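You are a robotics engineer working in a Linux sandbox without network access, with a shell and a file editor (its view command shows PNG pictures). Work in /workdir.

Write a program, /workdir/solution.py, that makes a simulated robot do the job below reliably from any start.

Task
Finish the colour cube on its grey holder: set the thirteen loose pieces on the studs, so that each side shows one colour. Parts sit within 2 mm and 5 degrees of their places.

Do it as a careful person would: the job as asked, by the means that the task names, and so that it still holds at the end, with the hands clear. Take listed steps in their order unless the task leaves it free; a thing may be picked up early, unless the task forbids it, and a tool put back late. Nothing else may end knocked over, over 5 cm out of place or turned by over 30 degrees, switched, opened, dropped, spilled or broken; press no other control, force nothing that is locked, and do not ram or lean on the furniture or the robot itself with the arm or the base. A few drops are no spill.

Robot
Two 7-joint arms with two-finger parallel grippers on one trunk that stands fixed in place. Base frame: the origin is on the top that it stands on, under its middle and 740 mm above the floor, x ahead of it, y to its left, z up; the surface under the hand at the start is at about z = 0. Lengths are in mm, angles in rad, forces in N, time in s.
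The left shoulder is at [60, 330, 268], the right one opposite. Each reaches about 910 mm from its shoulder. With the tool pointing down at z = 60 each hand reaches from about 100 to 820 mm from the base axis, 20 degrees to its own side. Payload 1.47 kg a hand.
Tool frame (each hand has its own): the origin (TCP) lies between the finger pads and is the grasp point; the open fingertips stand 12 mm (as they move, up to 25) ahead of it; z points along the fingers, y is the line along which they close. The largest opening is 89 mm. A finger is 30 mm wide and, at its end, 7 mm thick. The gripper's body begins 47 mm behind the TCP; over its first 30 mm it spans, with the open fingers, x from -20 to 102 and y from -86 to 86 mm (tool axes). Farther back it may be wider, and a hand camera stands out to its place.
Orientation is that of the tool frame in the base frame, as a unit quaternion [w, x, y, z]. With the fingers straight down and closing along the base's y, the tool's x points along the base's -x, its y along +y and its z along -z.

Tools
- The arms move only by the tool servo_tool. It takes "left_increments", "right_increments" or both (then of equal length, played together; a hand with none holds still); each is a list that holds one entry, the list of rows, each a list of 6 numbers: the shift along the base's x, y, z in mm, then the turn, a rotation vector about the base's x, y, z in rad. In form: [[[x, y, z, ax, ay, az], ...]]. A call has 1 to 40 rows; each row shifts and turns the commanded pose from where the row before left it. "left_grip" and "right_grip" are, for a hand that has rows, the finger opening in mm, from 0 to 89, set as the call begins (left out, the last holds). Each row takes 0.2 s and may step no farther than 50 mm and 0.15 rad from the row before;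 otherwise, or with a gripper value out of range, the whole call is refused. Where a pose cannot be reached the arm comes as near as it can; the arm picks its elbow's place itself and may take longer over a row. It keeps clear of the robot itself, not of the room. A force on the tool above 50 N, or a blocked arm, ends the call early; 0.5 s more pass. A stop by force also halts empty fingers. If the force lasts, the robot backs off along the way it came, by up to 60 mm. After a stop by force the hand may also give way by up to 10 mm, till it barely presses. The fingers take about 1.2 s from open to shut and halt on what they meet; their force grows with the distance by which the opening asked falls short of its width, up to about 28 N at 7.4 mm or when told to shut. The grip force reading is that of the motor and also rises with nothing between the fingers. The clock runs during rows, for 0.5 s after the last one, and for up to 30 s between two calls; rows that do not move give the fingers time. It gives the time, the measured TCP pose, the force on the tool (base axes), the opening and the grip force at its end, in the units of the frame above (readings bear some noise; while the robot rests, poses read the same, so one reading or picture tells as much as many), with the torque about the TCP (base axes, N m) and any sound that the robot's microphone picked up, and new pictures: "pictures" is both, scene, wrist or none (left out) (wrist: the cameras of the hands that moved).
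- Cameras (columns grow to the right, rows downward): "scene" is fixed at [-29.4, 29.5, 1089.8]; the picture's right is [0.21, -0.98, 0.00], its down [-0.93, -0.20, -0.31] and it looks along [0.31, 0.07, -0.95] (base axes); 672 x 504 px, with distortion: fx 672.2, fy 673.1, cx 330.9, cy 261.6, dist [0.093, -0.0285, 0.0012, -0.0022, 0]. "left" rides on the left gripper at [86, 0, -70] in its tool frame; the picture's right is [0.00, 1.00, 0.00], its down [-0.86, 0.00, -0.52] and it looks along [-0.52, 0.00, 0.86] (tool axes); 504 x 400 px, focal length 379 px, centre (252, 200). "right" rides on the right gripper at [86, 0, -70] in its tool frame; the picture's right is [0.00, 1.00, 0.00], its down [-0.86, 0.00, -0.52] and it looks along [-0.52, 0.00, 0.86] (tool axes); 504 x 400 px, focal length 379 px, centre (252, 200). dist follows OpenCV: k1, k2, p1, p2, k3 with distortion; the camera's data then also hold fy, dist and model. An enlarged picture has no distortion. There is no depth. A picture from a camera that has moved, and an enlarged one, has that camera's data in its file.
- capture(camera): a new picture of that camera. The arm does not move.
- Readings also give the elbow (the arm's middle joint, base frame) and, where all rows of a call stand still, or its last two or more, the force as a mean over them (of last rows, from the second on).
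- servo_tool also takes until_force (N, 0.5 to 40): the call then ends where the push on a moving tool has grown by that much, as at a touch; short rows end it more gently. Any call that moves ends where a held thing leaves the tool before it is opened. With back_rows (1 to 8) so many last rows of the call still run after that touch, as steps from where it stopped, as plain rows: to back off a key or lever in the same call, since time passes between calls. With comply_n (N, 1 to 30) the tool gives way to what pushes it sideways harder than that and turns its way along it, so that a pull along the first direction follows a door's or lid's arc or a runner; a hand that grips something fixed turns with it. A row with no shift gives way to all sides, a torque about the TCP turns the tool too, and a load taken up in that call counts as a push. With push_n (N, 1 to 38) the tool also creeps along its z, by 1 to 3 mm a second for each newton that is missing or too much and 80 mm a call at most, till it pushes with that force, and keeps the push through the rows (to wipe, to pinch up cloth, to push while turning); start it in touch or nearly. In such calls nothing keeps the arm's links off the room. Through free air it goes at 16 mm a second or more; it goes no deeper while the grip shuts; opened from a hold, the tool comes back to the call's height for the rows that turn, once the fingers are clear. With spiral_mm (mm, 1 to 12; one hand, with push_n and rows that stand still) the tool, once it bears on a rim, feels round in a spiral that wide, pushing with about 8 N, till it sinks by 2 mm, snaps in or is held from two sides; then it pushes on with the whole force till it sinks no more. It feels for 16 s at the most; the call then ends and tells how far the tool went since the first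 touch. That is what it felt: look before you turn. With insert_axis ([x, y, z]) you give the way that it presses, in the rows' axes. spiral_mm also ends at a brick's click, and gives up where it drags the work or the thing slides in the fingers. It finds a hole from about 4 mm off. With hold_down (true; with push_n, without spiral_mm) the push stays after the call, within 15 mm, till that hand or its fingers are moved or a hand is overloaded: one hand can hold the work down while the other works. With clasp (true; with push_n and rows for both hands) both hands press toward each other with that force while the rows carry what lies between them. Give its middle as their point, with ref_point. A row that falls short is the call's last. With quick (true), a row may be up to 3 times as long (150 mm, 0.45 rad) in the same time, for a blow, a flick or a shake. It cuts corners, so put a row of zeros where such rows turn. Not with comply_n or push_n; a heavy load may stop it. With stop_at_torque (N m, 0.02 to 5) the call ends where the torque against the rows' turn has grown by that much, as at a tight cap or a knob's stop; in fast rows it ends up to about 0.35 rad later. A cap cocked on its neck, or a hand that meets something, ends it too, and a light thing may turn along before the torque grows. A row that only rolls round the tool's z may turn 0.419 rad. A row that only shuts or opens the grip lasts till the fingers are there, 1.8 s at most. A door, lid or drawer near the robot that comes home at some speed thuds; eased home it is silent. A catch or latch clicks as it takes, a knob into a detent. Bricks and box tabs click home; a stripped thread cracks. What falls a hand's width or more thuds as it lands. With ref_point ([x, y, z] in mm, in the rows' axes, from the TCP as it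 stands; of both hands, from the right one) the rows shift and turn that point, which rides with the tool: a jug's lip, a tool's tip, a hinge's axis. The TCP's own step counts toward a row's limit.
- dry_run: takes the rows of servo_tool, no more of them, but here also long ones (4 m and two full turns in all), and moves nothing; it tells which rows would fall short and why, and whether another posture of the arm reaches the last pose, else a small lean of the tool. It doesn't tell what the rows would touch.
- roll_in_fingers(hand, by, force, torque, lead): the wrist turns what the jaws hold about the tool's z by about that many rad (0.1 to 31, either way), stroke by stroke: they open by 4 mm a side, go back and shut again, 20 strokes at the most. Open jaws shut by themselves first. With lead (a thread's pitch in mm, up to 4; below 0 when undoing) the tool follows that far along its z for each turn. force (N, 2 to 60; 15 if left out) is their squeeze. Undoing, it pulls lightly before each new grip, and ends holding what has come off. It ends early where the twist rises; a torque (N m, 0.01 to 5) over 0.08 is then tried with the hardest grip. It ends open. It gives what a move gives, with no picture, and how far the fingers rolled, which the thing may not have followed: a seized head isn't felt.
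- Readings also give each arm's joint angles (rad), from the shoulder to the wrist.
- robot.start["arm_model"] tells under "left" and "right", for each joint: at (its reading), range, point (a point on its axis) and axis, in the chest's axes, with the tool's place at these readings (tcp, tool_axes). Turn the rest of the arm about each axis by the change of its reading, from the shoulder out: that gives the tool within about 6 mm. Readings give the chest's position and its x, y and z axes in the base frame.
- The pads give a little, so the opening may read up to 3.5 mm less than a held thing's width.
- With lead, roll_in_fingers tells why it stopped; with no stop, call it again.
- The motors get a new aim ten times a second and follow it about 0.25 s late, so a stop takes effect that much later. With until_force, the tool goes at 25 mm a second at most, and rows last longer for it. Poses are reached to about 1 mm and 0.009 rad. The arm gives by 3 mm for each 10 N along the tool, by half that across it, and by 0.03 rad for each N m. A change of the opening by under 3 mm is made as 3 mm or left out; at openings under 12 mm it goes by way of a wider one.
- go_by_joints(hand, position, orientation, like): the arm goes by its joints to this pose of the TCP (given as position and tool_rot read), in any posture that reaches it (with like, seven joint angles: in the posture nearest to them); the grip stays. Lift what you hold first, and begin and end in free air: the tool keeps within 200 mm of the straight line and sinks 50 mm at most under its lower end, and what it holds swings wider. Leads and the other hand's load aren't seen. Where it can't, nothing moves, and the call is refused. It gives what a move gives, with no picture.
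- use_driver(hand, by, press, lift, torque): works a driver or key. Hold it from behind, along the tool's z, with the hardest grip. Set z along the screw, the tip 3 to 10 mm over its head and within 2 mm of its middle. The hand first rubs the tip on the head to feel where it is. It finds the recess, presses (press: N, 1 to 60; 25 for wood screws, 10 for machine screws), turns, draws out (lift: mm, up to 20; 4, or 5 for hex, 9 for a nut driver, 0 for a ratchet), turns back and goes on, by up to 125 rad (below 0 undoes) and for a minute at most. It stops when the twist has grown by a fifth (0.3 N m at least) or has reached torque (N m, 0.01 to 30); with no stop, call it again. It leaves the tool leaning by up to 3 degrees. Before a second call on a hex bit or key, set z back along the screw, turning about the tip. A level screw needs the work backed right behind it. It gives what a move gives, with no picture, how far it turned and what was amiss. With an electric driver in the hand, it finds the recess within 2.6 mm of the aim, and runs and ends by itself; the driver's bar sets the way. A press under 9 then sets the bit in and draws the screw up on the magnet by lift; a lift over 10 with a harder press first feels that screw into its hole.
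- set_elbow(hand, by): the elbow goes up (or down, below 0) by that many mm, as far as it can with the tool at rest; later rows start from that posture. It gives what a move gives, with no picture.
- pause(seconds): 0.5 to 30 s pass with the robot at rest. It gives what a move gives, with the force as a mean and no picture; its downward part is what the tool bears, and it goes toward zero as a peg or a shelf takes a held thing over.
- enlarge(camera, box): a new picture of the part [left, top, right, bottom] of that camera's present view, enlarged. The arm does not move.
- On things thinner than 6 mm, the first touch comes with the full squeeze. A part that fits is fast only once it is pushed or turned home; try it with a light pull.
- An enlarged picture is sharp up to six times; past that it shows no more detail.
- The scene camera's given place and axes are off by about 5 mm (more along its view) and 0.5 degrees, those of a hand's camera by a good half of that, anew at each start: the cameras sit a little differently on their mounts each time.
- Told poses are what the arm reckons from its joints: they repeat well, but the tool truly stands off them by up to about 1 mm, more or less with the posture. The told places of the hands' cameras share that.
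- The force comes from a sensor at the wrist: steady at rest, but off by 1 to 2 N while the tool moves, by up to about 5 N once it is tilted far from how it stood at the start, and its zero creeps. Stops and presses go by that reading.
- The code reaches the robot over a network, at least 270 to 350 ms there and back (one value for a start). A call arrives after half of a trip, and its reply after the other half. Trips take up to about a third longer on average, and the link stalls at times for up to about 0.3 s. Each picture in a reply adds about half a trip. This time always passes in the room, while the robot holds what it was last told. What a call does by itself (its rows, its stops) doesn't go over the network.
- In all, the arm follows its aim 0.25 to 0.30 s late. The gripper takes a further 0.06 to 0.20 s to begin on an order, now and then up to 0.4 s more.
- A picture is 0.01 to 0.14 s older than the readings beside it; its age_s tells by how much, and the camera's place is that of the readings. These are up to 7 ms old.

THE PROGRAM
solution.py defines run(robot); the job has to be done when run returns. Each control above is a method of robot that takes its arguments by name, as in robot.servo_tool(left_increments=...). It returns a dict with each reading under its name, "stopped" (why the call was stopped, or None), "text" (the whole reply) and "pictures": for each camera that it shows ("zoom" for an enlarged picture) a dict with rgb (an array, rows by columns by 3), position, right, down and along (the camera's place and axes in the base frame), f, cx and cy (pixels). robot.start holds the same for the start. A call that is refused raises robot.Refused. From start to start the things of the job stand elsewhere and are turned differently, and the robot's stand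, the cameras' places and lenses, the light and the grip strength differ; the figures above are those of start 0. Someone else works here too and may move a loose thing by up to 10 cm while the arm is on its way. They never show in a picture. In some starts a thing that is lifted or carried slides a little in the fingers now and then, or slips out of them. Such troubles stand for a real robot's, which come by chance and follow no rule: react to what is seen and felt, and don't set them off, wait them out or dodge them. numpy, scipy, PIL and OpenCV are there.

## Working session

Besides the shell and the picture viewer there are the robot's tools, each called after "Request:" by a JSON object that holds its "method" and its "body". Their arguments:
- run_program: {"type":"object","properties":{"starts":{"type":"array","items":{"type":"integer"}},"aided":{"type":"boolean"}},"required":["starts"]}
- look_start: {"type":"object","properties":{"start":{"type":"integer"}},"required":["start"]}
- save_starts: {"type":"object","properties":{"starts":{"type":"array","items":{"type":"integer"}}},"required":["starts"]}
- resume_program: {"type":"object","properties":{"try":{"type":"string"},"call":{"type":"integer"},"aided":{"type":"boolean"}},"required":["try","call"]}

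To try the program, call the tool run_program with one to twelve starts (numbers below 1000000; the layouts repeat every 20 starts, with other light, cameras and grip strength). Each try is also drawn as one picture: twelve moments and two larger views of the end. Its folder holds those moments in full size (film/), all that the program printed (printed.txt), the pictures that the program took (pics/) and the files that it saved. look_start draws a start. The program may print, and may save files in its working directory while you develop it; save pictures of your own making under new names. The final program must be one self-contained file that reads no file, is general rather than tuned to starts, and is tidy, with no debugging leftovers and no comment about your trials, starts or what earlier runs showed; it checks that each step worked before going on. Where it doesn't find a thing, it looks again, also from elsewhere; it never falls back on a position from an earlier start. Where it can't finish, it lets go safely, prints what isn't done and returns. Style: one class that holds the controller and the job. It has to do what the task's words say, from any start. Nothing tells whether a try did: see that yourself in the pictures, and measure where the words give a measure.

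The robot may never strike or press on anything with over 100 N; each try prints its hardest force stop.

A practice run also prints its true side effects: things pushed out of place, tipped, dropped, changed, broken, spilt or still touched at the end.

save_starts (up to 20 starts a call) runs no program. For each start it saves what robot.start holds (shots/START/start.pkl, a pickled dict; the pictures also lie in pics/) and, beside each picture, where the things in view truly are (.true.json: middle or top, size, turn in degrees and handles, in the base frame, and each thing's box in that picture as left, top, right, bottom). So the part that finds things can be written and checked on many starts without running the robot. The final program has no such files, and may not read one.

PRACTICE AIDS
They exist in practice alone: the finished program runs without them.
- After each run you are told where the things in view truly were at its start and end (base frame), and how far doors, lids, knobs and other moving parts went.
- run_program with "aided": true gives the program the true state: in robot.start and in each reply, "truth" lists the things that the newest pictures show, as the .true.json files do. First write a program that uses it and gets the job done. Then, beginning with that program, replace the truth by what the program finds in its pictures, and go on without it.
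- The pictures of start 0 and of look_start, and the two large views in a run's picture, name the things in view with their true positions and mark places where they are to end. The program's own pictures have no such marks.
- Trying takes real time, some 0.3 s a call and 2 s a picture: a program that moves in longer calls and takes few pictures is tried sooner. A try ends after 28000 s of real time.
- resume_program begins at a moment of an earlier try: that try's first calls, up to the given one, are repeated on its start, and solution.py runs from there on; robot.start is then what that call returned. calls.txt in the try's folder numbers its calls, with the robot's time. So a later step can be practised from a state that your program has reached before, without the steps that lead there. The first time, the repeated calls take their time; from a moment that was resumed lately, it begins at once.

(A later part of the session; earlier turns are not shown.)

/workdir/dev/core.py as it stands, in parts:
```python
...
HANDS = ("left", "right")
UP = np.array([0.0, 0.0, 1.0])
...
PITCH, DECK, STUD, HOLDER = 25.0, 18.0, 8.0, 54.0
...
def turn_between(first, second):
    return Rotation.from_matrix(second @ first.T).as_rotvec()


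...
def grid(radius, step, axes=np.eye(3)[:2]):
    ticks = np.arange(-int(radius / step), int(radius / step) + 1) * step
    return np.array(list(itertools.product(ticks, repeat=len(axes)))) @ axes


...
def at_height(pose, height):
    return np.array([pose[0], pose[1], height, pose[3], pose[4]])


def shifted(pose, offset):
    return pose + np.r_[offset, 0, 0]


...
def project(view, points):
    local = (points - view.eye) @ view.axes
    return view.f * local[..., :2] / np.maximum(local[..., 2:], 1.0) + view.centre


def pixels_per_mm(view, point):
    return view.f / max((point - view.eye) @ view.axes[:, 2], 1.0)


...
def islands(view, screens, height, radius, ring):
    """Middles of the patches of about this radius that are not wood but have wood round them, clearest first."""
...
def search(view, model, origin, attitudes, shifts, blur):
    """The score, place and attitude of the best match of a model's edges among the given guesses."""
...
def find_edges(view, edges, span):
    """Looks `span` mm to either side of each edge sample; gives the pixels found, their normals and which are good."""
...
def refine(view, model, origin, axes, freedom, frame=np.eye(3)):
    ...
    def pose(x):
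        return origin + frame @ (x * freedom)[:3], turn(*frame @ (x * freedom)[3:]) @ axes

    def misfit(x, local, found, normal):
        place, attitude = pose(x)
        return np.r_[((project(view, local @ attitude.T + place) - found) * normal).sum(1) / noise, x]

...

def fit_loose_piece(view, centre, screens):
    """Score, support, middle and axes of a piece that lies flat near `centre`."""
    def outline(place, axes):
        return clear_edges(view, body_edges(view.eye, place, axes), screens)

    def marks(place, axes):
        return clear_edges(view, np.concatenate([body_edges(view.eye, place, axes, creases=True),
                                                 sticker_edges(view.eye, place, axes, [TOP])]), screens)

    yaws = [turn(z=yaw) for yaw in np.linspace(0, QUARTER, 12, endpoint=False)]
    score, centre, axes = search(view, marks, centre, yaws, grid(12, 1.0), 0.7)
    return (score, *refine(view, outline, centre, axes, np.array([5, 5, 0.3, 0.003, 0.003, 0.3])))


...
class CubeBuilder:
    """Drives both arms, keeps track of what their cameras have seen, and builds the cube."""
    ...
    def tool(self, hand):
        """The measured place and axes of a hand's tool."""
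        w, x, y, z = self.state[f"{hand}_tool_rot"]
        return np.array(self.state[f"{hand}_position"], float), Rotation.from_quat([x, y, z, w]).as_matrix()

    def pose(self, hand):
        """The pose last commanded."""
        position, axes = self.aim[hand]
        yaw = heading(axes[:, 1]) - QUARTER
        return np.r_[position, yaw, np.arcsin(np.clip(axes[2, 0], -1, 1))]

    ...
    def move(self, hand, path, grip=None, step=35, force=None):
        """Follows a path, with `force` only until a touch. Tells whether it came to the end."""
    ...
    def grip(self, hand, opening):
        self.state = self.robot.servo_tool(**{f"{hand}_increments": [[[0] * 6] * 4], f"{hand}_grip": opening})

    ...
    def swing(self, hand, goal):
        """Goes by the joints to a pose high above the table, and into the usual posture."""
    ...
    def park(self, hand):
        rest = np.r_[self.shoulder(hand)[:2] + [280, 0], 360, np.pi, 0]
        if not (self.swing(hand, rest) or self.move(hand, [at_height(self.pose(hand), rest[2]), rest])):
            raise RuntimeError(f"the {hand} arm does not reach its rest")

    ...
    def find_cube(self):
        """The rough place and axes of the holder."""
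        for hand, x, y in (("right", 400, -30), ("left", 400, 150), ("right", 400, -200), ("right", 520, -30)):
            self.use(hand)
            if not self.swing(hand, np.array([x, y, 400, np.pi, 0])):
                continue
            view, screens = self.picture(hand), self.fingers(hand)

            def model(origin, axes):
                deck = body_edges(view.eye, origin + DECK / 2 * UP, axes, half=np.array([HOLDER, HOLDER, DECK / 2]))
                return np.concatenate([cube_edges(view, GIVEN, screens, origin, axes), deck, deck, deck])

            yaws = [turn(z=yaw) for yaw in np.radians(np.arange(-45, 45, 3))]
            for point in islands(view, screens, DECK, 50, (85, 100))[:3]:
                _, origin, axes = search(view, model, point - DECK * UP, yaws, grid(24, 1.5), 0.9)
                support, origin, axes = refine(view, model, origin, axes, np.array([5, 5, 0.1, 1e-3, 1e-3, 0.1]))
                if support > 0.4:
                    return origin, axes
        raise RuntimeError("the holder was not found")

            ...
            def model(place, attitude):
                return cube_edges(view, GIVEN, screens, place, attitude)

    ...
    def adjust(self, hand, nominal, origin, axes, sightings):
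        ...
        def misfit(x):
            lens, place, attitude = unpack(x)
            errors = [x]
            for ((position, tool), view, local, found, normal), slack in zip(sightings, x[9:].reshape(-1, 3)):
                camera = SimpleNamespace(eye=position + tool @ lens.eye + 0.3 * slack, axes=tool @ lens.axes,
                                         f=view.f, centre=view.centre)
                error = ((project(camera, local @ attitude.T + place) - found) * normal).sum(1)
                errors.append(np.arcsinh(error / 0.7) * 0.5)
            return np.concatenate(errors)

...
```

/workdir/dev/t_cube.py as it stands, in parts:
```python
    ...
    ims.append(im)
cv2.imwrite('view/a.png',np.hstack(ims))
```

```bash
        aside = 2.0 * axes @ [cell[0], cell[1], 0]
        above = self.holding_pose(seat + aside + (PITCH + (13 if cell[2] == 1 else 6)) * UP, yaw, 0, way.hold)
        if not self.move(hand, [at_height(self.pose(hand), above[2]), above], step=25):
            return False
        grasp = self.look_in_hand(hand, cell, way.face, way.hold)
        if grasp is None:
            return False
        hold, tilt = grasp
        depth = TIP + HALF[2] - hold[2]
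        if not (4 < depth < 11 and abs(hold[0]) < 6 and abs(tilt) < 0.15):
            return False
        lean = -tilt if abs(tilt) > 0.03 else 0.0
        ready = seat + (STUD + 3) * UP
        if not (self.move(hand, [self.holding_pose(seat + aside + (PITCH + 5) * UP, yaw, lean, hold)], step=10)
                and self.move(hand, [self.holding_pose(ready + aside, yaw, lean, hold)], step=3, force=3)):
            return False
        self.move(hand, [self.holding_pose(ready, yaw, lean, hold)], step=1)
        for _ in range(3):
            position, tool = self.tool(hand)
            error = (ready - position - tool @ hold) * [1, 1, 0]
            if np.linalg.norm(error) < 0.4:
                break
            self.move(hand, [shifted(self.pose(hand), 0.8 * error)])
        self.move(hand, [shifted(self.pose(hand), -(STUD + 4) * UP)], step=1, force=3)
        position, tool = self.tool(hand)
        short = (position + tool @ hold - seat)[2]
        if not self.holds(hand) or short > (depth + 2 if self.finger_meets_neighbour(cell, way.face) else 4):
            return False
        self.grip(hand, LET_GO)
        self.move(hand, [shifted(self.pose(hand), 15 * UP)], step=5)
        return True

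    def seated(self, hand, view, cell):
        """Whether a view shows the piece of this cell in its place, with the right colours outward."""
        origin, axes = self.cube[hand]
        seat, screens = cell_centre(origin, axes, cell), self.fingers(hand) + self.cube_boxes(hand, cell)

        def model(centre, attitude):
            return clear_edges(view, sticker_edges(view.eye, centre, attitude, stickers_of(cell)), screens)

        support, centre, attitude = refine(view, model, seat, axes, np.array([1, 1, 0.7, 0.02, 0.02, 0.05]))
        quality = face_quality(view, centre, attitude)
        colours = {face: face_colour(view, centre, attitude, face, screens) for face in stickers_of(cell) if quality[face] > 0.3}
        right = all(colour is None or colour_costs(colour, self.palette()).argmin() == face for face, colour in colours.items())
        return right and support > 0.6 and np.linalg.norm(centre - seat) < 2 and np.linalg.norm(turn_between(axes, attitude)) < 0.085

    def check(self, hand, cell):
        """Looks at a cell from outside and tells whether its piece is home."""
        origin, axes = self.cube[hand]
        seat = cell_centre(origin, axes, cell)
        pose = np.r_[seat[:2], TRAVEL_HEIGHT, heading(-axes @ cell) if any(cell[:2]) else self.pose(hand)[3], 0]
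        pose = self.with_twist(hand, pose, np.clip(self.twist(hand, pose), 0.3 - MAX_TWIST, MAX_TWIST - 0.3))
        pose = shifted(pose, 40 * tool_axes(pose)[:, 0])
        self.move(hand, [at_height(self.pose(hand), TRAVEL_HEIGHT), pose], WIDE)
        return self.seated(hand, self.picture(hand, seat, 80), cell)

    def fill(self, cell):
        """One attempt at a cell."""
        self.survey()
        piece = self.piece_for(cell)
        if piece is None:
            return
        for way in self.ways_to_cube(piece):
            taken = self.pick(piece, way)
            if taken is None:
                continue
            if taken:
                if self.place(cell, way):
                    if self.check(way.hand, cell):
                        self.built.append(cell)
                    else:
                        raise RuntimeError("not seated")
                elif self.holds(way.hand):
                    raise RuntimeError("slid")
                else:
                    self.lose(way.hand)
            return

    def build(self):
        for hand in HANDS:
            self.park(hand)
        origin, axes = self.find_cube()
        for hand in reversed(HANDS):
            self.calibrate(hand, origin, axes)
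        self.bare |= apart(MAP, origin) < 90
        area = (apart(MAP[COARSE], origin) < 450) & (np.abs(MAP[COARSE][..., 0] - origin[0]) < 220)
        self.chance = len(ORDER) * area / area.sum()
        self.plan_viewpoints()
        for cell in ORDER:
            for _ in range(4):
                if cell not in self.built:
                    self.fill(cell)
        self.park(self.active)


def run(robot):
    CubeBuilder(robot).build()
'''
s=s.replace("upright = tool @ np.array([FACES[face], -FACES[(face + 1) % 4] * -1, -UP]) if False else tool @ np.array([FACES[face], np.cross(-UP, FACES[face]), -UP])","upright = tool @ np.array([FACES[face], np.cross(-UP, FACES[face]), -UP])")
s=s.replace("self.lens[hand], *self.cube[hand] = unpack(least_squares(misfit, np.zeros(9 + 3 * len(sightings))).x)","lens, place, attitude = unpack(least_squares(misfit, np.zeros(9 + 3 * len(sightings))).x)\n        self.lens[hand], self.cube[hand] = lens, (place, attitude)")
s=s.replace("((0, 135, 30), (1, 135, 30), (2, 135, 30), (3, 135, 30), (1, 280, -60), (3, 280, -60))","((0, 135, 60), (1, 135, 60), (2, 135, 60), (3, 135, 60), (1, 260, 100), (3, 260, 100))").replace("(origin - back * out * 1.0)","(origin + back * out)")
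open('dev/core.py','w').write(s)
E
cat > dev/tail.py <<'E'


# ---- development harness
import sys, pickle, time, traceback
np.set_printoptions(precision=1, suppress=True, linewidth=250)
_L = SimpleNamespace(me=None, lines=[], fits=[], views=[], n=0, truth=None, t=0.0, short=[])
def _say(*a, loud=False):
    line = f"[{_L.n} {_L.t:.0f}] " + " ".join(str(np.round(x, 2)) if isinstance(x, (float, np.floating)) else str(x) for x in a)
    _L.lines.append(line)
    if loud: _L.short.append(line)
def _stack(): 
    f, out = sys._getframe(2), []
    while f and len(out) < 12:
        if not f.f_code.co_name.startswith(("_", "<")): out.append(f.f_code.co_name)
        f = f.f_back
    return out
class _Robot:
    def __init__(s, r): s.r = r; s.start = r.start; s.Refused = r.Refused
    def __getattr__(s, name):
        def _call(**k):
            _L.n += 1
            try: out = getattr(s.r, name)(**k)
            except s.r.Refused as e: _say("REFUSED", name, _stack()[:3], str(e)[:150]); raise
            _L.t = out.get("t", _L.t)
            if out.get("truth") is not None and out.get("pictures"): _L.truth = out["truth"]
            if name == "dry_run":
                if "fall short" in out["text"]: _say("dry", _stack()[1:4], out["text"][:200])
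            elif name in ("servo_tool", "go_by_joints"):
                h = k.get("hand") or ("left" if "left_increments" in k else "right")
                extra = [x[:160] for x in out["text"].split("\n") if not x.startswith(("left", "right", "chest", "t:", "stopped", "truth"))]
                _say("  ", "/".join(_stack()[:3]), h, out[h + "_position"], "o", out[h + "_opening"], "F", out[h + "_force"], "J3", out[h + "_joint angles"][2], "J7", out[h + "_joint angles"][6], (out["stopped"] or "")[:200], extra or "")
                if out["stopped"] and "until_force" not in k: _say("STOP", _stack()[:3], out[h + "_position"], out["stopped"][:130], loud=True)
            return out
        return _call
_refine = refine
def refine(view, model, origin, axes, freedom, frame=np.eye(3)):
    out = _refine(view, model, origin, axes, freedom, frame)
    who = [w for w in _stack() if w != "fit_loose_piece"][0]
    if who != "observe":
        edges = model(*out[1:]); _L.fits.append((who, _L.n, out[0], view.index, project(view, edges[:, 0])))
    if who not in ("observe", "examine"): _say("   fit", who, "q", out[0], out[1], "d", (out[1] - origin) @ frame, np.degrees(turn_between(axes, out[2]) @ frame))
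    return out
def _wrap(name, show):
    f = getattr(CubeBuilder, name)
    def _g(self, *a, **k):
        t = time.process_time(); out = f(self, *a, **k); show(self, out, *a, **k); return out
    setattr(CubeBuilder, name, _g)
def _pic(s, v, hand, *a):
    v.index = len(_L.views)
    _L.views.append(dict(png=cv2.imencode(".png", v.rgb.astype(np.uint8))[1], eye=v.eye, axes=v.axes, f=v.f, centre=v.centre, size=v.size, hand=hand, tool=s.tool(hand), opening=s.opening(hand), who=_stack()[:3], n=_L.n, args=a, truth=_L.truth, cube=s.cube.get(hand), built=list(s.built), locals={k: x for k, x in sys._getframe(2).f_locals.items() if k in ("cell", "face", "hold")}))
_wrap("picture", _pic)
def _near(p):
    T = [t for t in _L.truth or [] if "piece" in t["name"]]
    if not T: return ""
    t = min(T, key=lambda t: np.linalg.norm(t["centre"] - p)); return f'{t["name"][:4]} {np.array(t["centre"]) - p} yaw {t["yaw"]} tilt {t["tilt"]}'
def _labels(s, p):
    out = [""] * 5
    for f, c, q in p.colours: out[f] += "BKPTU."[colour_costs(c, s.palette()).argmin()]
    return ",".join(out)
_wrap("examine", lambda s, p, hand, c: _say("  examine", c, "NONE q" if p is None else f"{p.centre} {_labels(s, p)}", _L.fits[-1][2], _near(c if p is None else p.centre)))
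_wrap("observe", lambda s, o, hand: _say("observed", len(s.pieces), "known", sum(p.cell is not None for p in s.pieces), "of", len(s.wanted()), "chance", s.chance.sum()))
_wrap("calibrate", lambda s, o, hand, *a: _say("cal", hand, s.cube[hand][0], np.degrees(heading(s.cube[hand][1][:, 0])), s.lens[hand].eye, loud=False))
_wrap("look_in_hand", lambda s, o, hand, cell, face, hold: _say("inhand", cell, face, None if o is None else (o[0] - hold, round(float(np.degrees(o[1])), 1)), _L.fits[-1][2], _near(s.tool(hand)[0]), loud=o is None or np.linalg.norm(o[0] - hold) > 2.5 or abs(o[1]) > 0.06))
_wrap("pick", lambda s, o, piece, way: _say("pick", piece.cell, way.hand, way.pose[:3], o, loud=not o))
_wrap("place", lambda s, o, cell, way: _say("place", cell, o, loud=not o))
_wrap("check", lambda s, o, hand, cell: _say("check", cell, o, _near(cell_centre(*s.cube[hand], cell)), loud=not o))
for _name in ("set_down", "shift", "rescue", "nudge", "lose"):
    if hasattr(CubeBuilder, _name): _wrap(_name, lambda s, o, *a, _name=_name: _say(_name, s.tool(s.active)[0], o, loud=True))
def run(robot):
    t = time.time(); me = _L.me = CubeBuilder(_Robot(robot))
    try: me.build()
    except Exception as e: _say("EXC", traceback.format_exc() if not isinstance(e, RuntimeError) else e, loud=True)
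    _say("palette", np.round(me.palette() * 100).tolist())
    _say("END open", me.wanted(), "pics", len(_L.views), "real", round(time.time() - t), loud=True)
    open("trace.txt", "w").write("\n".join(_L.lines) + "\n"); pickle.dump((_L.views, _L.fits), open("views.pkl", "wb"))
    print("\n".join(_L.short[-14:]))
E
cat > dev/mk.sh <<'E'
#!/bin/sh
cd /workdir
if [ "$1" = final ]; then cp dev/core.py solution.py; else cat dev/core.py dev/tail.py > solution.py; fi
python3 -c "import ast,sys; ast.parse(open('solution.py').read())" && wc -l solution.py
E
chmod +x dev/mk.sh; dev/mk.sh
cat > dev/t_start.py <<'E'
import pickle,time,glob,sys
import core
from core import *
from lay import truth
np.set_printoptions(precision=2,suppress=True,linewidth=200)
class Fake:
    class Refused(Exception): pass
    def __init__(s,st): s.start=pickle.load(open(f'shots/{st}/start.pkl','rb')); s.L=pickle.load(open(f'runs/007_start{st}/log.pkl','rb'))
    def go_by_joints(s,hand,position,orientation,like):
        print(np.array(like)); l=s.L[0]; return dict(s.start,right_position=l['tcp'],right_tool_rot=l['q'])
    def capture(s,camera): return {'pictures':{camera:s.L[0]}}
for st in (2,6,13,17):
    b=CubeBuilder(Fake(st)); b.arrived=lambda *a:True; t=time.time()
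    r=core.refine
    def ref(*a): o=r(*a); print('q',o[0]); return o
    core.refine=ref
    o,a=b.find_cube(); core.refine=r; print(o,np.degrees(heading(a[:,0])),time.time()-t)
b.cube={h:(o,a) for h in HANDS}; t=time.time(); b.plan_viewpoints(); print(len(b.viewpoints),time.time()-t)
E
python3 dev/t_start.py
```

```text
1059 solution.py
[ 0.72 -0.06 -0.    1.61 -0.    1.59  0.72]
q 0.15587529976019185
q 0.6264775413711584
[290.26  37.63  -5.62] -0.3624966019409869 3.4896976947784424
[ 0.72 -0.06 -0.    1.61  0.    1.59  0.72]
q 0.5359477124183006
[340.03  95.59  -0.04] 0.2749760044911606 1.6643991470336914
[ 0.72 -0.06  0.    1.61 -0.    1.59  0.72]
q 0.14903846153846154
q 0.5627009646302251
[335.77 -59.78  -5.85] 0.2526814807527697 3.178917407989502
[ 0.72 -0.06  0.    1.61  0.    1.59  0.72]
q 0.17422434367541767
q 0.5145631067961165
[337.88 -59.16  -5.72] 0.22543387233094636 3.178957223892212
409 0.22470450401306152
```

```bash
cd /workdir && python3 - <<'E'
s=open('dev/core.py').read()
old=s[s.index('    def misfit(x, local, found, normal):'):s.index('def fit_loose_piece')]
new='''    def errors(x, local, found, normal):
        place, attitude = pose(x)
        return ((project(view, local @ attitude.T + place) - found) * normal).sum(1)

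    def misfit(x, tolerance, *matches):
        return np.r_[tempered(errors(x, *matches) / tolerance), x]

    x, support = np.zeros(6), 0.0
    scale = pixels_per_mm(view, origin)
    for span in (2.0, 1.2, 0.8):
        place, attitude = pose(x)
        edges = model(place, attitude)
        if len(edges) < 12:
            return 0.0, place, attitude
        found, normal, good = find_edges(view, edges, span)
        matches = (edges[good, 0] - place) @ attitude, found[good], normal[good]
        x = least_squares(misfit, x, max_nfev=20, args=(max(0.4, 0.2 * span * scale), *matches)).x
        support = np.sum(np.abs(errors(x, *matches)) < max(0.7, 0.45 * scale)) / len(edges)
    return (support, *pose(x))


'''
s=s.replace(old,new)
s=s.replace('''def refine(view''','''def tempered(errors):
    """Errors for a least-squares fit in which the large ones count for little."""
    return np.sign(errors) * np.sqrt(np.log1p(errors ** 2))


def refine(view''')
s=s.replace("errors.append(np.arcsinh(error / 0.7) * 0.5)","errors.append(tempered(error / 0.7))")
old=s[s.index("            for point in islands(view, screens, DECK"):s.index('        raise RuntimeError("the holder was not found")')]
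new='''            matches = [search(view, model, point - DECK * UP, yaws, grid(24, 1.5), 0.9)
                       for point in islands(view, screens, DECK, 50, (85, 100))[:3]]
            if matches:
                _, origin, axes = max(matches, key=lambda match: match[0])
                support, origin, axes = refine(view, model, origin, axes, np.array([5, 5, 0.1, 1e-3, 1e-3, 0.1]))
                if support > 0.35:
                    return origin, axes
'''
s=s.replace(old,new)
open('dev/core.py','w').write(s)
E
python3 dev/t_start.py; dev/mk.sh; wc -l dev/core.py
```

```text
[ 0.72 -0.06 -0.    1.61 -0.    1.59  0.72]
q 0.5529411764705883
[292.08  37.12  -0.1 ] -0.8258326257106281 5.465810537338257
[ 0.72 -0.06 -0.    1.61  0.    1.59  0.72]
q 0.5522875816993464
[340.03  95.65  -0.03] 0.38631703782148236 5.421743631362915
[ 0.72 -0.06  0.    1.61 -0.    1.59  0.72]
q 0.4483870967741935
[336.84 -58.99  -0.06] 0.018756116698237815 4.9615960121154785
[ 0.72 -0.06  0.    1.61  0.    1.59  0.72]
q 0.4161290322580645
[338.86 -58.17  -0.03] 0.09079878000566695 5.118462085723877
414 0.24608373641967773
1067 solution.py
991 dev/core.py
```

Request:
{"method": "run_program", "body": {"starts": [0,2], "aided": true}}

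```text
start 0: the program ran to its end; ended at 322 s after 186 calls; force stops 0; side effects: cc is still touched; picture: runs/008_start0/film.png
truly, at the start (base frame, mm): studded piece middle [311.0, -48.0, 17.0], turned -98.0 degrees; studded piece middle [191.0, 179.0, 17.0], turned -126.0 degrees; studded piece middle [395.0, -46.0, 17.0], turned -90.0 degrees; studded piece middle [199.0, 258.0, 17.0], turned -97.0 degrees; plain piece middle [158.0, -17.0, 12.0], turned 147.0 degrees; edge piece middle [314.0, 409.0, 12.0], turned 108.0 degrees; edge piece middle [367.0, 215.0, 12.0], turned -174.0 degrees; edge piece middle [445.0, 94.0, 12.0], turned 74.0 degrees; edge piece middle [278.0, 484.0, 12.0], turned 1.0 degrees; corner piece middle [333.0, -193.0, 12.0], turned -87.0 degrees; corner piece middle [206.0, 37.0, 12.0], turned 26.0 degrees; corner piece middle [523.0, -196.0, 12.0], turned -1.0 degrees; corner piece middle [463.0, -14.0, 12.0], turned 169.0 degrees; cube leaflet middle [633.0, 90.0, 133.0], turned -90.0 degrees; tennis ball middle [513.0, 383.0, 33.0], turned 62.0 degrees
truly, at the end (base frame, mm): studded piece middle [364.0, 115.0, 59.0], turned -90.0 degrees; studded piece middle [364.0, 65.0, 59.0], turned -90.0 degrees; studded piece middle [314.0, 65.0, 59.0], turned -90.0 degrees; studded piece middle [314.0, 115.0, 59.0], turned -90.0 degrees; plain piece middle [339.0, 90.0, 85.0], turned -90.0 degrees; edge piece middle [314.0, 409.0, 12.0], turned 108.0 degrees; edge piece middle [367.0, 215.0, 12.0], turned -174.0 degrees; edge piece middle [445.0, 94.0, 12.0], turned 74.0 degrees; edge piece middle [278.0, 484.0, 12.0], turned 1.0 degrees; corner piece middle [333.0, -193.0, 12.0], turned -87.0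 degrees; corner piece middle [206.0, 37.0, 12.0], turned 26.0 degrees; corner piece middle [523.0, -196.0, 12.0], turned -1.0 degrees; corner piece middle [463.0, -14.0, 12.0], turned 169.0 degrees; cube leaflet middle [633.0, 90.0, 133.0], turned -90.0 degrees; tennis ball middle [513.0, 383.0, 33.0], turned 62.0 degrees
[186 322] place (0, 0, 2) False
[186 322] EXC slid
[186 322] END open [(0, 0, 2), (1, 0, 2), (-1, 0, 2), (0, 1, 2), (0, -1, 2), (1, 1, 2), (1, -1, 2), (-1, -1, 2), (-1, 1, 2)] pics 74 real 189

start 2: the program ran to its end; ended at 434 s after 243 calls; force stops 0; side effects: cc is still touched; cc is still touched; picture: runs/008_start2/film.png
truly, at the start (base frame, mm): studded piece middle [270.0, 166.0, 17.0], turned 25.0 degrees; studded piece middle [259.0, -233.0, 17.0], turned -124.0 degrees; studded piece middle [303.0, -115.0, 17.0], turned 92.0 degrees; studded piece middle [201.0, 267.0, 17.0], turned 14.0 degrees; plain piece middle [269.0, -160.0, 12.0], turned 6.0 degrees; edge piece middle [424.0, 19.0, 12.0], turned -84.0 degrees; edge piece middle [345.0, 189.0, 12.0], turned 26.0 degrees; edge piece middle [129.0, -90.0, 12.0], turned -94.0 degrees; edge piece middle [419.0, 209.0, 12.0], turned -166.0 degrees; corner piece middle [404.0, 109.0, 12.0], turned -10.0 degrees; corner piece middle [246.0, 382.0, 12.0], turned -35.0 degrees; corner piece middle [128.0, 135.0, 12.0], turned -88.0 degrees; corner piece middle [54.0, 135.0, 12.0], turned 64.0 degrees; cube leaflet middle [583.0, 40.0, 133.0], turned -90.0 degrees; tennis ball middle [444.0, 365.0, 33.0], turned 98.0 degrees
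truly, at the end (base frame, mm): studded piece middle [314.0, 65.0, 59.0], turned -90.0 degrees; studded piece middle [314.0, 15.0, 59.0], turned -90.0 degrees; studded piece middle [264.0, 15.0, 59.0], turned -90.0 degrees; studded piece middle [264.0, 65.0, 59.0], turned -90.0 degrees; plain piece middle [289.0, 40.0, 80.0], turned -180.0 degrees; edge piece middle [314.0, 40.0, 80.0], turned -91.0 degrees; edge piece middle [265.0, 40.0, 87.0], turned -90.0 degrees; edge piece middle [129.0, -90.0, 12.0], turned -94.0 degrees; edge piece middle [419.0, 209.0, 12.0], turned -166.0 degrees; corner piece middle [404.0, 109.0, 12.0], turned -10.0 degrees; corner piece middle [246.0, 382.0, 12.0], turned -35.0 degrees; corner piece middle [128.0, 135.0, 12.0], turned -88.0 degrees; corner piece middle [54.0, 135.0, 12.0], turned 64.0 degrees; cube leaflet middle [583.0, 40.0, 133.0], turned -90.0 degrees; tennis ball middle [444.0, 365.0, 33.0], turned 98.0 degrees; fan motor middle [369.0, -540.0, 11.0], turned -90.0 degrees
[159 276] pick (-1, 1, 1) right [200.8 267.5  42.5] None
[184 326] pick (0, 0, 2) right [ 267.8 -159.7   41.4] False
[243 433] place (-1, 0, 2) False
[243 433] EXC slid
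[243 433] END open [(-1, 0, 2), (0, 1, 2), (0, -1, 2), (1, 1, 2), (1, -1, 2), (-1, -1, 2), (-1, 1, 2)] pics 82 real 251
```

```bash
cd /workdir && grep -v "^\[[0-9 ]*\]    *swing\|examine" runs/008_start0/trace.txt | cut -c1-230 | head -75; echo; tail -22 runs/008_start0/trace.txt | cut -c1-330
```

```text
[4 10]    fit find_cube q 0.5 [335.3  93.3  -0.1] d [ 1.3 -0.7 -0.1] [ 0.  -0.1 -0.4]
[6 19]    move/travel/calibrate right [335.8, 33.4, 135.7] o 88.8 F [0.0, 0.0, 0.5] J3 0.18 J7 2.51  
[7 19]    fit calibrate q 0.88 [342.7  94.4  -0.7] d [-0.6  0.2 -0.6] [-0.2 -0.1  0.9]
[9 24]    move/travel/calibrate right [394.9, 93.7, 135.8] o 88.8 F [0.0, 0.3, 0.5] J3 0.24 J7 0.98  
[10 24]    fit calibrate q 0.86 [334.2  94.   -0.1] d [ 0.3 -0.  -0.1] [-0.2 -0.1 -0.1]
[12 29]    move/travel/calibrate right [335.2, 153.9, 136.1] o 88.8 F [0.2, 0.2, 0.3] J3 0.5 J7 -0.34  
[13 29]    fit calibrate q 0.85 [338.5  90.8   0.2] d [0.1 0.1 0.2] [-0.2 -0.2  0.1]
[14 31]    move/swing/travel right [335.2, 153.2, 210.6] o 88.8 F [0.1, 0.2, 0.1] J3 0.53 J7 -0.39  
[17 36]    move/travel/calibrate right [275.1, 93.7, 134.8] o 88.8 F [-0.2, -0.1, 0.5] J3 0.12 J7 -2.02  
[18 36]    fit calibrate q 0.82 [338.6  90.4  -0.2] d [ 0.2 -0.4 -0.1] [-0.2 -0.1  0. ]
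[20 45]    move/travel/calibrate right [333.2, -8.1, 260.7] o 88.8 F [0.0, 0.4, 0.3] J3 0.02 J7 2.44  
[21 45]    fit calibrate q 0.92 [338.6  91.2  -0.3] d [ 0.2 -0.6 -0.3] [-0.1 -0.1 -0.1]
[23 52]    move/travel/calibrate right [336.0, 191.0, 260.0] o 88.8 F [1.4, -0.6, -1.9] J3 0.2 J7 -0.43  
[24 52]    fit calibrate q 0.91 [339.   90.4   0. ] d [0.6 0.5 0.1] [-0.1 -0.1  0. ]
[24 52] cal right [338.5  90.8  -0.1] 0.52 [ 89.7   3.  -70.7]
[27 61]    move/travel/calibrate left [275.0, 92.9, 136.2] o 88.8 F [0.2, -0.3, 0.3] J3 -0.18 J7 -2.24  
[28 61]    fit calibrate q 0.77 [341.2  90.   -2. ] d [ 0.9 -0.3 -1.9] [-0.1  0.1  0.4]
[30 66]    move/travel/calibrate left [335.6, 33.1, 136.3] o 88.8 F [0.1, 0.0, 0.3] J3 0.01 J7 -0.75  
[31 66]    fit calibrate q 0.88 [337.7  92.   -0.1] d [-0.2 -0.7 -0. ] [-0.   0.1  0.3]
[33 70]    move/travel/calibrate left [395.4, 93.0, 135.7] o 88.8 F [-0.6, -0.4, 0.2] J3 0.0 J7 0.61  
[34 70]    fit calibrate q 0.8 [339.3  89.5  -0.4] d [-0.5 -0.4 -0.4] [ 0.  -0.   0.1]
[36 75]    move/travel/calibrate left [335.3, 153.4, 136.1] o 88.8 F [0.1, -0.1, -0.1] J3 0.1 J7 2.09  
[37 75]    fit calibrate q 0.83 [339.1  89.7   0.2] d [ 0.1 -0.1  0.2] [-0.2  0.1  0.1]
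[39 82]    move/travel/calibrate left [336.1, -8.1, 261.4] o 88.8 F [-0.1, 0.1, 0.4] J3 -0.07 J7 -0.68  
[40 82]    fit calibrate q 0.93 [339.1  89.5  -0.4] d [ 0.1 -0.3 -0.3] [-0.3 -0.  -0.1]
[42 89]    move/travel/calibrate left [337.7, 192.0, 260.8] o 88.8 F [0.2, -0.1, 0.3] J3 0.09 J7 1.98  
[43 89]    fit calibrate q 0.83 [338.8  89.9  -0.6] d [-0.2  0.1 -0.5] [-0.1  0.   0. ]
[43 89] cal left [339.   89.9  -0.1] 0.25 [ 89.1   0.7 -71.5]
[50 94] observed 5 known 0 of 13 chance 8.43
[58 104] observed 11 known 0 of 13 chance 3.93
[67 114] observed 12 known 2 of 13 chance 2.68
[75 124] observed 13 known 5 of 13 chance 2.15
[82 131] observed 13 known 6 of 13 chance 1.96
[87 137] observed 13 known 8 of 13 chance 1.27
[93 145] observed 13 known 9 of 13 chance 0.95
[98 154] observed 13 known 11 of 13 chance 0.83
[101 162] observed 13 known 13 of 13 chance 0.75
[103 169]    move/travel/pick left [311.5, -50.1, 87.8] o 35.1 F [0.2, -0.1, 0.5] J3 0.29 J7 0.91  
[105 171]    move/pick/fill left [311.0, -49.6, 65.8] o 35.1 F [0.3, -0.4, 0.1] J3 0.28 J7 0.92  
[106 173]    move/pick/fill left [311.3, -49.3, 42.9] o 35.1 F [-0.1, -0.2, 0.2] J3 0.27 J7 0.95  
[107 175]    grip/pick/fill left [311.2, -49.5, 43.2] o 24.3 F [0.1, -0.3, 0.5] J3 0.27 J7 0.95  
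[107 175] pick (1, 1, 1) left [312.1 -48.9  42.1] True
[108 178]    move/place/fill left [365.2, 117.5, 124.0] o 24.3 F [0.2, -0.2, -0.1] J3 0.12 J7 0.59  
[109 178]    fit look_in_hand q 0.95 [365.  117.6  93.5] d [ 0.3 -0.1 -0.5] [ 0.2  0.3 -0.4]
[109 178] inhand (1, 1, 1) 0 (array([-0.2, -0.1,  0.5]), 0.3) 0.95 stud [ -0.2  -0.5 -27. ] yaw -89.0 tilt 0
[110 180]    move/place/fill left [365.6, 116.4, 116.3] o 24.3 F [0.5, -0.1, 0.1] J3 0.12 J7 0.59  
[111 182]    move/place/fill left [365.6, 116.5, 96.6] o 24.3 F [0.0, 0.1, -0.3] J3 0.13 J7 0.6  
[112 183]    move/place/fill left [363.8, 115.0, 97.6] o 24.3 F [0.6, -0.1, -0.3] J3 0.13 J7 0.6  
[113 186]    move/place/fill left [363.9, 114.7, 93.5] o 24.3 F [0.2, 0.1, 0.8] J3 0.13 J7 0.6 stopped in row 8 (left hand): the force on the tool changed by as much as was asked; the commanded pose now lies on the row's line, as 
[114 188]    grip/place/fill left [363.9, 114.9, 93.4] o 27.3 F [0.5, 1.9, 0.1] J3 0.13 J7 0.6  
[115 190]    move/place/fill left [363.7, 114.3, 108.6] o 27.3 F [0.1, 0.3, 0.0] J3 0.13 J7 0.6  
[115 190] place (1, 1, 1) True
[116 192]    move/check/fill left [391.7, 143.3, 145.3] o 88.8 F [-0.2, -0.1, 0.2] J3 0.15 J7 1.27  
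[117 192]    fit seated q 1.0 [363.6 114.2  55. ] d [-0.2 -0.7 -0.5] [-0.2 -0.2 -0.1]
[117 192] check (1, 1, 1) True stud [0.1 0.  3.5] yaw -90.0 tilt 0
[118 194]    move/swing/park left [391.5, 143.9, 210.0] o 88.8 F [0.4, -0.1, 0.5] J3 0.15 J7 1.26  
[121 202]    move/travel/pick right [190.8, 178.7, 88.2] o 35.1 F [-0.2, 0.4, 0.0] J3 2.16 J7 1.53  
[123 204]    move/pick/fill right [191.8, 178.3, 65.1] o 35.1 F [-0.1, 0.6, 0.3] J3 2.2 J7 1.49  
[124 206]    move/pick/fill right [191.8, 179.0, 43.3] o 35.1 F [0.0, 0.5, 0.4] J3 2.24 J7 1.46  
[125 208]    grip/pick/fill right [191.8, 178.9, 43.4] o 24.3 F [-0.1, 0.5, 0.4] J3 2.24 J7 1.46  
[125 208] pick (1, -1, 1) right [189.6 178.6  42.6] True
[126 212]    move/place/fill right [366.7, 63.7, 123.1] o 24.3 F [-0.2, 0.1, -0.1] J3 2.13 J7 0.59  
[127 212]    fit look_in_hand q 0.87 [365.6  64.2  92.4] d [ 0.2 -0.4 -0.3] [-0.1  0.1 -0.1]
[127 212] inhand (1, -1, 1) 0 (array([-1.3, -0.4,  0.7]), 0.1) 0.87 stud [  0.3  -0.7 -26.1] yaw -90.0 tilt 0
[128 214]    move/place/fill right [368.5, 62.9, 116.1] o 24.3 F [0.2, 0.2, 0.0] J3 2.14 J7 0.58  
[129 216]    move/place/fill right [368.3, 63.2, 97.1] o 24.3 F [0.2, 0.2, 0.1] J3 2.17 J7 0.55  
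[130 218]    move/place/fill right [366.6, 65.3, 97.3] o 24.3 F [0.0, 0.7, -0.2] J3 2.17 J7 0.55  
[131 219]    move/place/fill right [364.2, 66.0, 97.4] o 24.3 F [0.1, 0.0, 0.2] J3 2.17 J7 0.56  
[132 220]    move/place/fill right [365.6, 64.8, 98.1] o 24.3 F [0.0, 0.4, 0.2] J3 2.17 J7 0.55  
[133 221]    move/place/fill right [364.2, 65.9, 97.5] o 24.3 F [-0.1, 0.5, -0.1] J3 2.17 J7 0.56  
[134 223]    move/place/fill right [364.6, 65.7, 93.1] o 24.3 F [0.0, 0.0, 1.2] J3 2.18 J7 0.55 stopped in row 8 (right hand): the force on the tool changed by as much as was asked; the commanded pose now lies on the row's line, a
[135 225]    grip/place/fill right [364.4, 65.0, 93.4] o 27.3 F [-0.1, -0.8, 0.5] J3 2.18 J7 0.55  
[136 227]    move/place/fill right [365.3, 65.4, 108.3] o 27.3 F [-0.1, 0.3, -0.2] J3 2.14 J7 0.56  
[136 227] place (1, -1, 1) True
[137 229]    move/check/fill right [391.7, 38.3, 145.3] o 88.8 F [-0.1, 0.3, 0.2] J3 1.91 J7 1.23  

[171 295]    move/check/fill right [285.3, 143.1, 144.8] o 88.8 F [0.3, 0.2, 0.3] J3 0.33 J7 -1.17  
[172 295]    fit seated q 1.0 [313.3 115.4  55. ] d [ 0.1 -0.1 -0.4] [-0.1  0.3 -0.4]
[172 295] check (-1, 1, 1) True stud [ 0.8 -0.5  3.6] yaw -90.0 tilt 0
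[174 300]    move/travel/pick right [158.6, -16.0, 87.4] o 34.8 F [0.3, -0.1, 0.3] J3 0.44 J7 0.14  
[175 300]   examine [157.8 -15.8  12.1] [157.4 -15.9  12.4] ...,,.,.,UUUU 1.0 plai [ 0.6 -1.1 -0.4] yaw 147.0 tilt 0
[176 302]    move/pick/fill right [157.8, -16.1, 65.0] o 34.8 F [0.1, -0.1, 0.4] J3 0.47 J7 0.17  
[177 304]    move/pick/fill right [158.2, -16.1, 42.4] o 34.8 F [0.0, 0.0, 0.4] J3 0.48 J7 0.22  
[178 306]    grip/pick/fill right [158.1, -15.7, 42.7] o 24.3 F [0.1, 0.0, 0.0] J3 0.48 J7 0.22  
[178 306] pick (0, 0, 2) right [157.8 -15.8  42.1] True
[179 311]    move/place/fill right [339.3, 91.1, 141.8] o 24.3 F [0.2, -0.2, 0.0] J3 0.21 J7 -2.13  
[180 311]    fit look_in_hand q 0.89 [339.6  90.7 111.6] d [ 2.7 -0.5 -2.8] [ 0.1 -0.2 -0. ]
[180 311] inhand (0, 0, 2) 2 (array([-0.3, -0.5,  0.2]), -0.2) 0.89 plai [  1.7  -1.1 -29.8] yaw -90.0 tilt 0
[181 313]    move/place/fill right [338.9, 91.8, 140.9] o 24.3 F [0.0, -0.1, 0.2] J3 0.21 J7 -2.13  
[182 315]    move/place/fill right [338.9, 91.7, 122.1] o 24.3 F [0.3, 0.0, 0.0] J3 0.21 J7 -2.12  
[183 316]    move/place/fill right [339.0, 91.7, 122.1] o 24.3 F [0.4, -0.1, 0.0] J3 0.21 J7 -2.12  
[184 317]    move/place/fill right [337.7, 91.5, 121.9] o 24.3 F [0.4, 0.2, 0.2] J3 0.21 J7 -2.12  
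[185 318]    move/place/fill right [338.1, 91.3, 121.7] o 24.3 F [0.4, 0.0, 0.4] J3 0.21 J7 -2.12  
[186 322]    move/place/fill right [337.8, 90.9, 115.3] o 24.3 F [-0.2, -0.1, 0.5] J3 0.21 J7 -2.12 stopped in row 11 (right hand): the force on the tool changed by as much as was asked; the commanded pose now lies on the row's line, as far along as the tool got 
[186 322] place (0, 0, 2) False
[186 322] EXC slid
[186 322] palette [[-65.0, -81.0, 13.0], [-137.0, 9.0, -11.0], [-38.0, -30.0, -94.0], [-25.0, 61.0, 47.0], [-67.0, 20.0, -99.0], [0.0, 0.0, 0.0]]
[186 322] END open [(0, 0, 2), (1, 0, 2), (-1, 0, 2), (0, 1, 2), (0, -1, 2), (1, 1, 2), (1, -1, 2), (-1, -1, 2), (-1, 1, 2)] pics 74 real 189
```

```bash
cd /workdir && cat > dev/fits.py <<'E'
import pickle,sys,cv2,numpy as np,glob
# usage: fits.py 'runs/glob' who cols [filter expr on (n,q)]
who=sys.argv[2].split(','); cols=int(sys.argv[3]); w=1500//cols; cond=sys.argv[4] if len(sys.argv)>4 else 'True'; ims=[]
for d in sorted(glob.glob(sys.argv[1])):
    V,F=pickle.load(open(d+'/views.pkl','rb'))
    for name,n,q,i,P in F:
        if name in who and eval(cond):
            im=cv2.imdecode(V[i]['png'],1)[...,::-1].astype(np.float32); im=np.clip(255*(im/np.percentile(im,99.5))**.7,0,255).astype(np.uint8); k=w/im.shape[1]
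            im=cv2.resize(im,(w,int(im.shape[0]*k)),interpolation=cv2.INTER_AREA)
            for p in P: cv2.circle(im,tuple(np.round(((p+.5)*k-.5)*16).astype(int).tolist()),14,(0,255,0),-1,cv2.LINE_AA,4)
            cv2.putText(im,f"{d.split('start')[1]}:{n} q{q:.2f}",(3,14),0,.45,(0,255,255),1); ims.append(im)
print(len(ims)); ims=ims[:cols*cols]; h=ims[0].shape[0]; ims=[cv2.resize(i,(w,h)) for i in ims]
while len(ims)%cols: ims.append(0*ims[0])
cv2.imwrite('view/a.png',np.vstack([np.hstack(ims[k:k+cols]) for k in range(0,len(ims),cols)]))
E
python3 dev/fits.py 'runs/008*' look_in_hand,seated 6; grep -h "inhand\|fit seated\|cal \|dry" runs/008*/trace.txt | cut -c1-260; tail -12 runs/008_start2/trace.txt | cut -c1-330
```

```text
22
[24 52] cal right [338.5  90.8  -0.1] 0.52 [ 89.7   3.  -70.7]
[43 89] cal left [339.   89.9  -0.1] 0.25 [ 89.1   0.7 -71.5]
[109 178] inhand (1, 1, 1) 0 (array([-0.2, -0.1,  0.5]), 0.3) 0.95 stud [ -0.2  -0.5 -27. ] yaw -89.0 tilt 0
[117 192]    fit seated q 1.0 [363.6 114.2  55. ] d [-0.2 -0.7 -0.5] [-0.2 -0.2 -0.1]
[127 212] inhand (1, -1, 1) 0 (array([-1.3, -0.4,  0.7]), 0.1) 0.87 stud [  0.3  -0.7 -26.1] yaw -90.0 tilt 0
[138 229]    fit seated q 0.98 [362.8  66.1  54.8] d [-0.9  0.2 -0.7] [-0.6 -0.2  0.1]
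[148 245] inhand (-1, -1, 1) 3 (array([-0. , -0.5,  0.8]), 0.2) 0.93 stud [  0.6  -0.8 -27.1] yaw -90.0 tilt 0
[156 266]    fit seated q 0.96 [313.3  65.   55.6] d [-0.4 -0.5  0.2] [-0.6  1.  -0.1]
[164 281] inhand (-1, 1, 1) 1 (array([ 0.6, -0.5,  0.2]), 0.3) 0.89 stud [  1.5   0.  -26.3] yaw -89.0 tilt 0
[172 295]    fit seated q 1.0 [313.3 115.4  55. ] d [ 0.1 -0.1 -0.4] [-0.1  0.3 -0.4]
[180 311] inhand (0, 0, 2) 2 (array([-0.3, -0.5,  0.2]), -0.2) 0.89 plai [  1.7  -1.1 -29.8] yaw -90.0 tilt 0
[24 54] cal right [289.2  40.1  -0.1] 0.1 [ 87.   -3.9 -73.5]
[43 92] cal left [289.1  40.   -0.1] -0.08 [ 86.2  -0.6 -67. ]
[107 187] inhand (1, 1, 1) 1 (array([ 0.4,  0.4, -0.4]), 0.2) 0.84 stud [  0.    0.4 -25.1] yaw -90.0 tilt 0
[118 204]    fit seated q 1.0 [314.1  64.9  55.1] d [-0.  -0.1 -0.3] [ 0.1 -0.1 -0.1]
[128 222] inhand (1, -1, 1) 3 (array([0.2, 0.3, 0.5]), 0.3) 0.89 stud [ -0.1  -1.  -25.8] yaw -90.0 tilt 0
[138 239]    fit seated q 0.98 [313.7  15.2  54.6] d [-0.3  0.2 -0.8] [-0.2 -0.1  0.4]
[146 256] inhand (-1, -1, 1) 2 (array([-0. ,  0.4, -0.6]), 0.0) 0.82 stud [ -0.1   0.1 -25.7] yaw -90.0 tilt 0
[155 272]    fit seated q 0.98 [263.4  15.4  54.8] d [-0.6  0.4 -0.6] [-0.7  0.8  0.1]
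[158 276] dry ['travel', 'pick', 'fill'] right hand would fall short: row 6, 7 (row 6: the arm would meet the other arm; short by 72.0 mm and 0.367 rad; another posture of the arm reaches the last pose)
[167 294] inhand (-1, 1, 1) 3 (array([-0.6, -0.2,  0.4]), -2.6) 1.0 stud [ -0.2   1.5 -26.3] yaw -90.0 tilt 0
[178 316]    fit seated q 1.0 [264.1  64.5  55.3] d [-0.  -0.5 -0.1] [ 0.1  0.5 -0.1]
[198 353] inhand (0, 0, 2) 0 (array([ 1.1, -0.2, -0.1]), -1.0) 0.89 plai [  0.7  -0.4 -29.4] yaw -180.0 tilt 0
[209 371]    fit seated q 1.0 [290.   40.5  80.8] d [0.8 0.4 0.4] [-0.1  0.4  0.3]
[217 386] inhand (1, 0, 2) 1 (array([-0. , -0.2, -0.1]), -1.0) 0.93 edge [ -0.1  -0.4 -30. ] yaw -90.0 tilt 0
[226 402]    fit seated q 0.98 [314.1  40.1  80.6] d [-0.  -0.   0.2] [ 0.  -0.  -0.8]
[236 422] inhand (-1, 0, 2) 2 (array([ 0.4,  0.4, -0.6]), -0.2) 0.83 edge [  0.1   0.3 -29.6] yaw -90.0 tilt 0
[236 422] inhand (-1, 0, 2) 2 (array([ 0.4,  0.4, -0.6]), -0.2) 0.83 edge [  0.1   0.3 -29.6] yaw -90.0 tilt 0
[237 424]    move/place/fill left [263.0, 40.1, 139.5] o 24.5 F [0.1, 0.2, -0.1] J3 0.03 J7 -2.19  
[238 426]    move/place/fill left [263.4, 40.0, 120.5] o 24.5 F [0.4, -0.1, 0.1] J3 0.03 J7 -2.19  
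[239 427]    move/place/fill left [265.2, 40.7, 120.7] o 24.5 F [-0.1, 0.2, 0.1] J3 0.02 J7 -2.2  
[240 429]    move/place/fill left [264.5, 39.2, 121.0] o 24.5 F [0.3, -0.1, 0.0] J3 0.03 J7 -2.19  
[241 430]    move/place/fill left [264.5, 39.3, 120.9] o 24.5 F [0.4, -0.2, 0.0] J3 0.03 J7 -2.2  
[242 431]    move/place/fill left [265.1, 40.8, 120.6] o 24.5 F [0.1, -0.1, 0.0] J3 0.02 J7 -2.2  
[243 433]    move/place/fill left [265.0, 40.2, 116.5] o 24.5 F [0.4, 0.2, 0.3] J3 0.03 J7 -2.2 stopped in row 8 (left hand): the force on the tool changed by as much as was asked; the commanded pose now lies on the row's line, as far along as the tool got 
[243 433] place (-1, 0, 2) False
[243 433] EXC slid
[243 433] palette [[-62.0, -74.0, 11.0], [-126.0, 11.0, -7.0], [-37.0, -30.0, -91.0], [-27.0, 61.0, 47.0], [-67.0, 20.0, -99.0], [0.0, 0.0, 0.0]]
[243 433] END open [(-1, 0, 2), (0, 1, 2), (0, -1, 2), (1, 1, 2), (1, -1, 2), (-1, -1, 2), (-1, 1, 2)] pics 82 real 251
```

View /workdir/view/a.png

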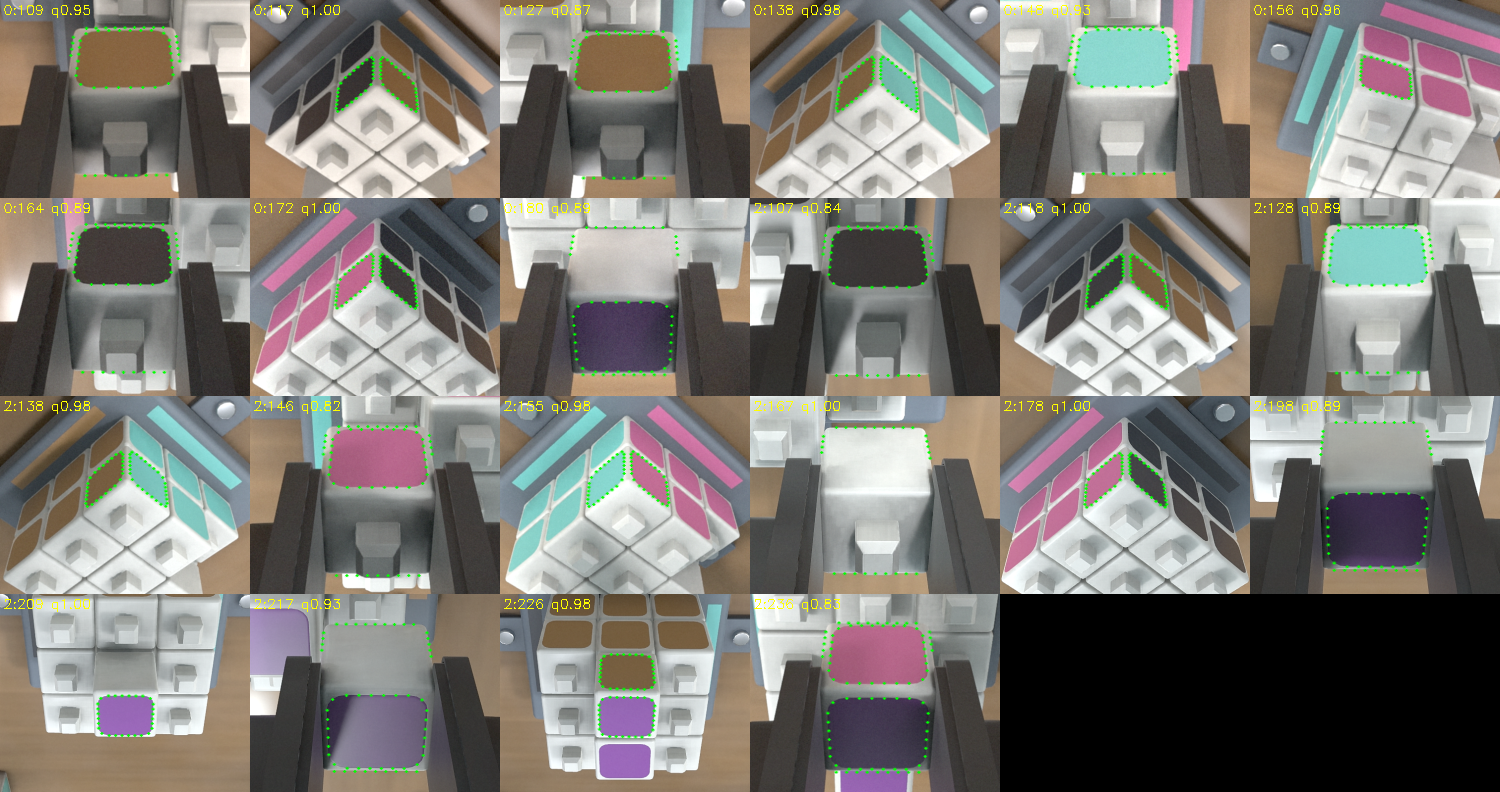

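```bash
cd /workdir && cat dev/core.py > solution.py && cat >> solution.py <<'E'

def run(robot):
    np.set_printoptions(precision=1,suppress=True,linewidth=200)
    b=CubeBuilder(robot); out=[]
    for h in HANDS: b.park(h)
    h='right'; P=np.array([330,40,160,np.pi/2,0.]); b.swing(h,at_height(P,250)); b.move(h,[P])
    def rec(tag): e=b.tool(h)[0]-b.aim[h][0]; out.append(f"{tag} cmd {b.aim[h][0]-P[:3]} err {e} w {1000*turn_between(b.aim[h][1],b.tool(h)[1])}")
    rec('start')
    for k in range(3): b.state=robot.pause(seconds=1); rec('pause')
    for k in range(2): b.grip(h,89); rec('still')
    for d in [.4]*6+[-.4]*8: b.move(h,[shifted(b.pose(h),[d,0,0])]); rec('x')
    for d in [1,1,-1,-1,2,-2]:
        b.move(h,[shifted(b.pose(h),[0,d,0])]); rec('y'); b.grip(h,89); rec('  still')
    for k in range(6): b.move(h,[shifted(b.pose(h),[0,0,-2])],step=1,force=3); rec('z')
    for k in range(6): b.move(h,[shifted(b.pose(h),[0,0,2])],step=1); rec('zup')
    open('o.txt','w').write('\n'.join(out))
E
```

```text
(no output)
```

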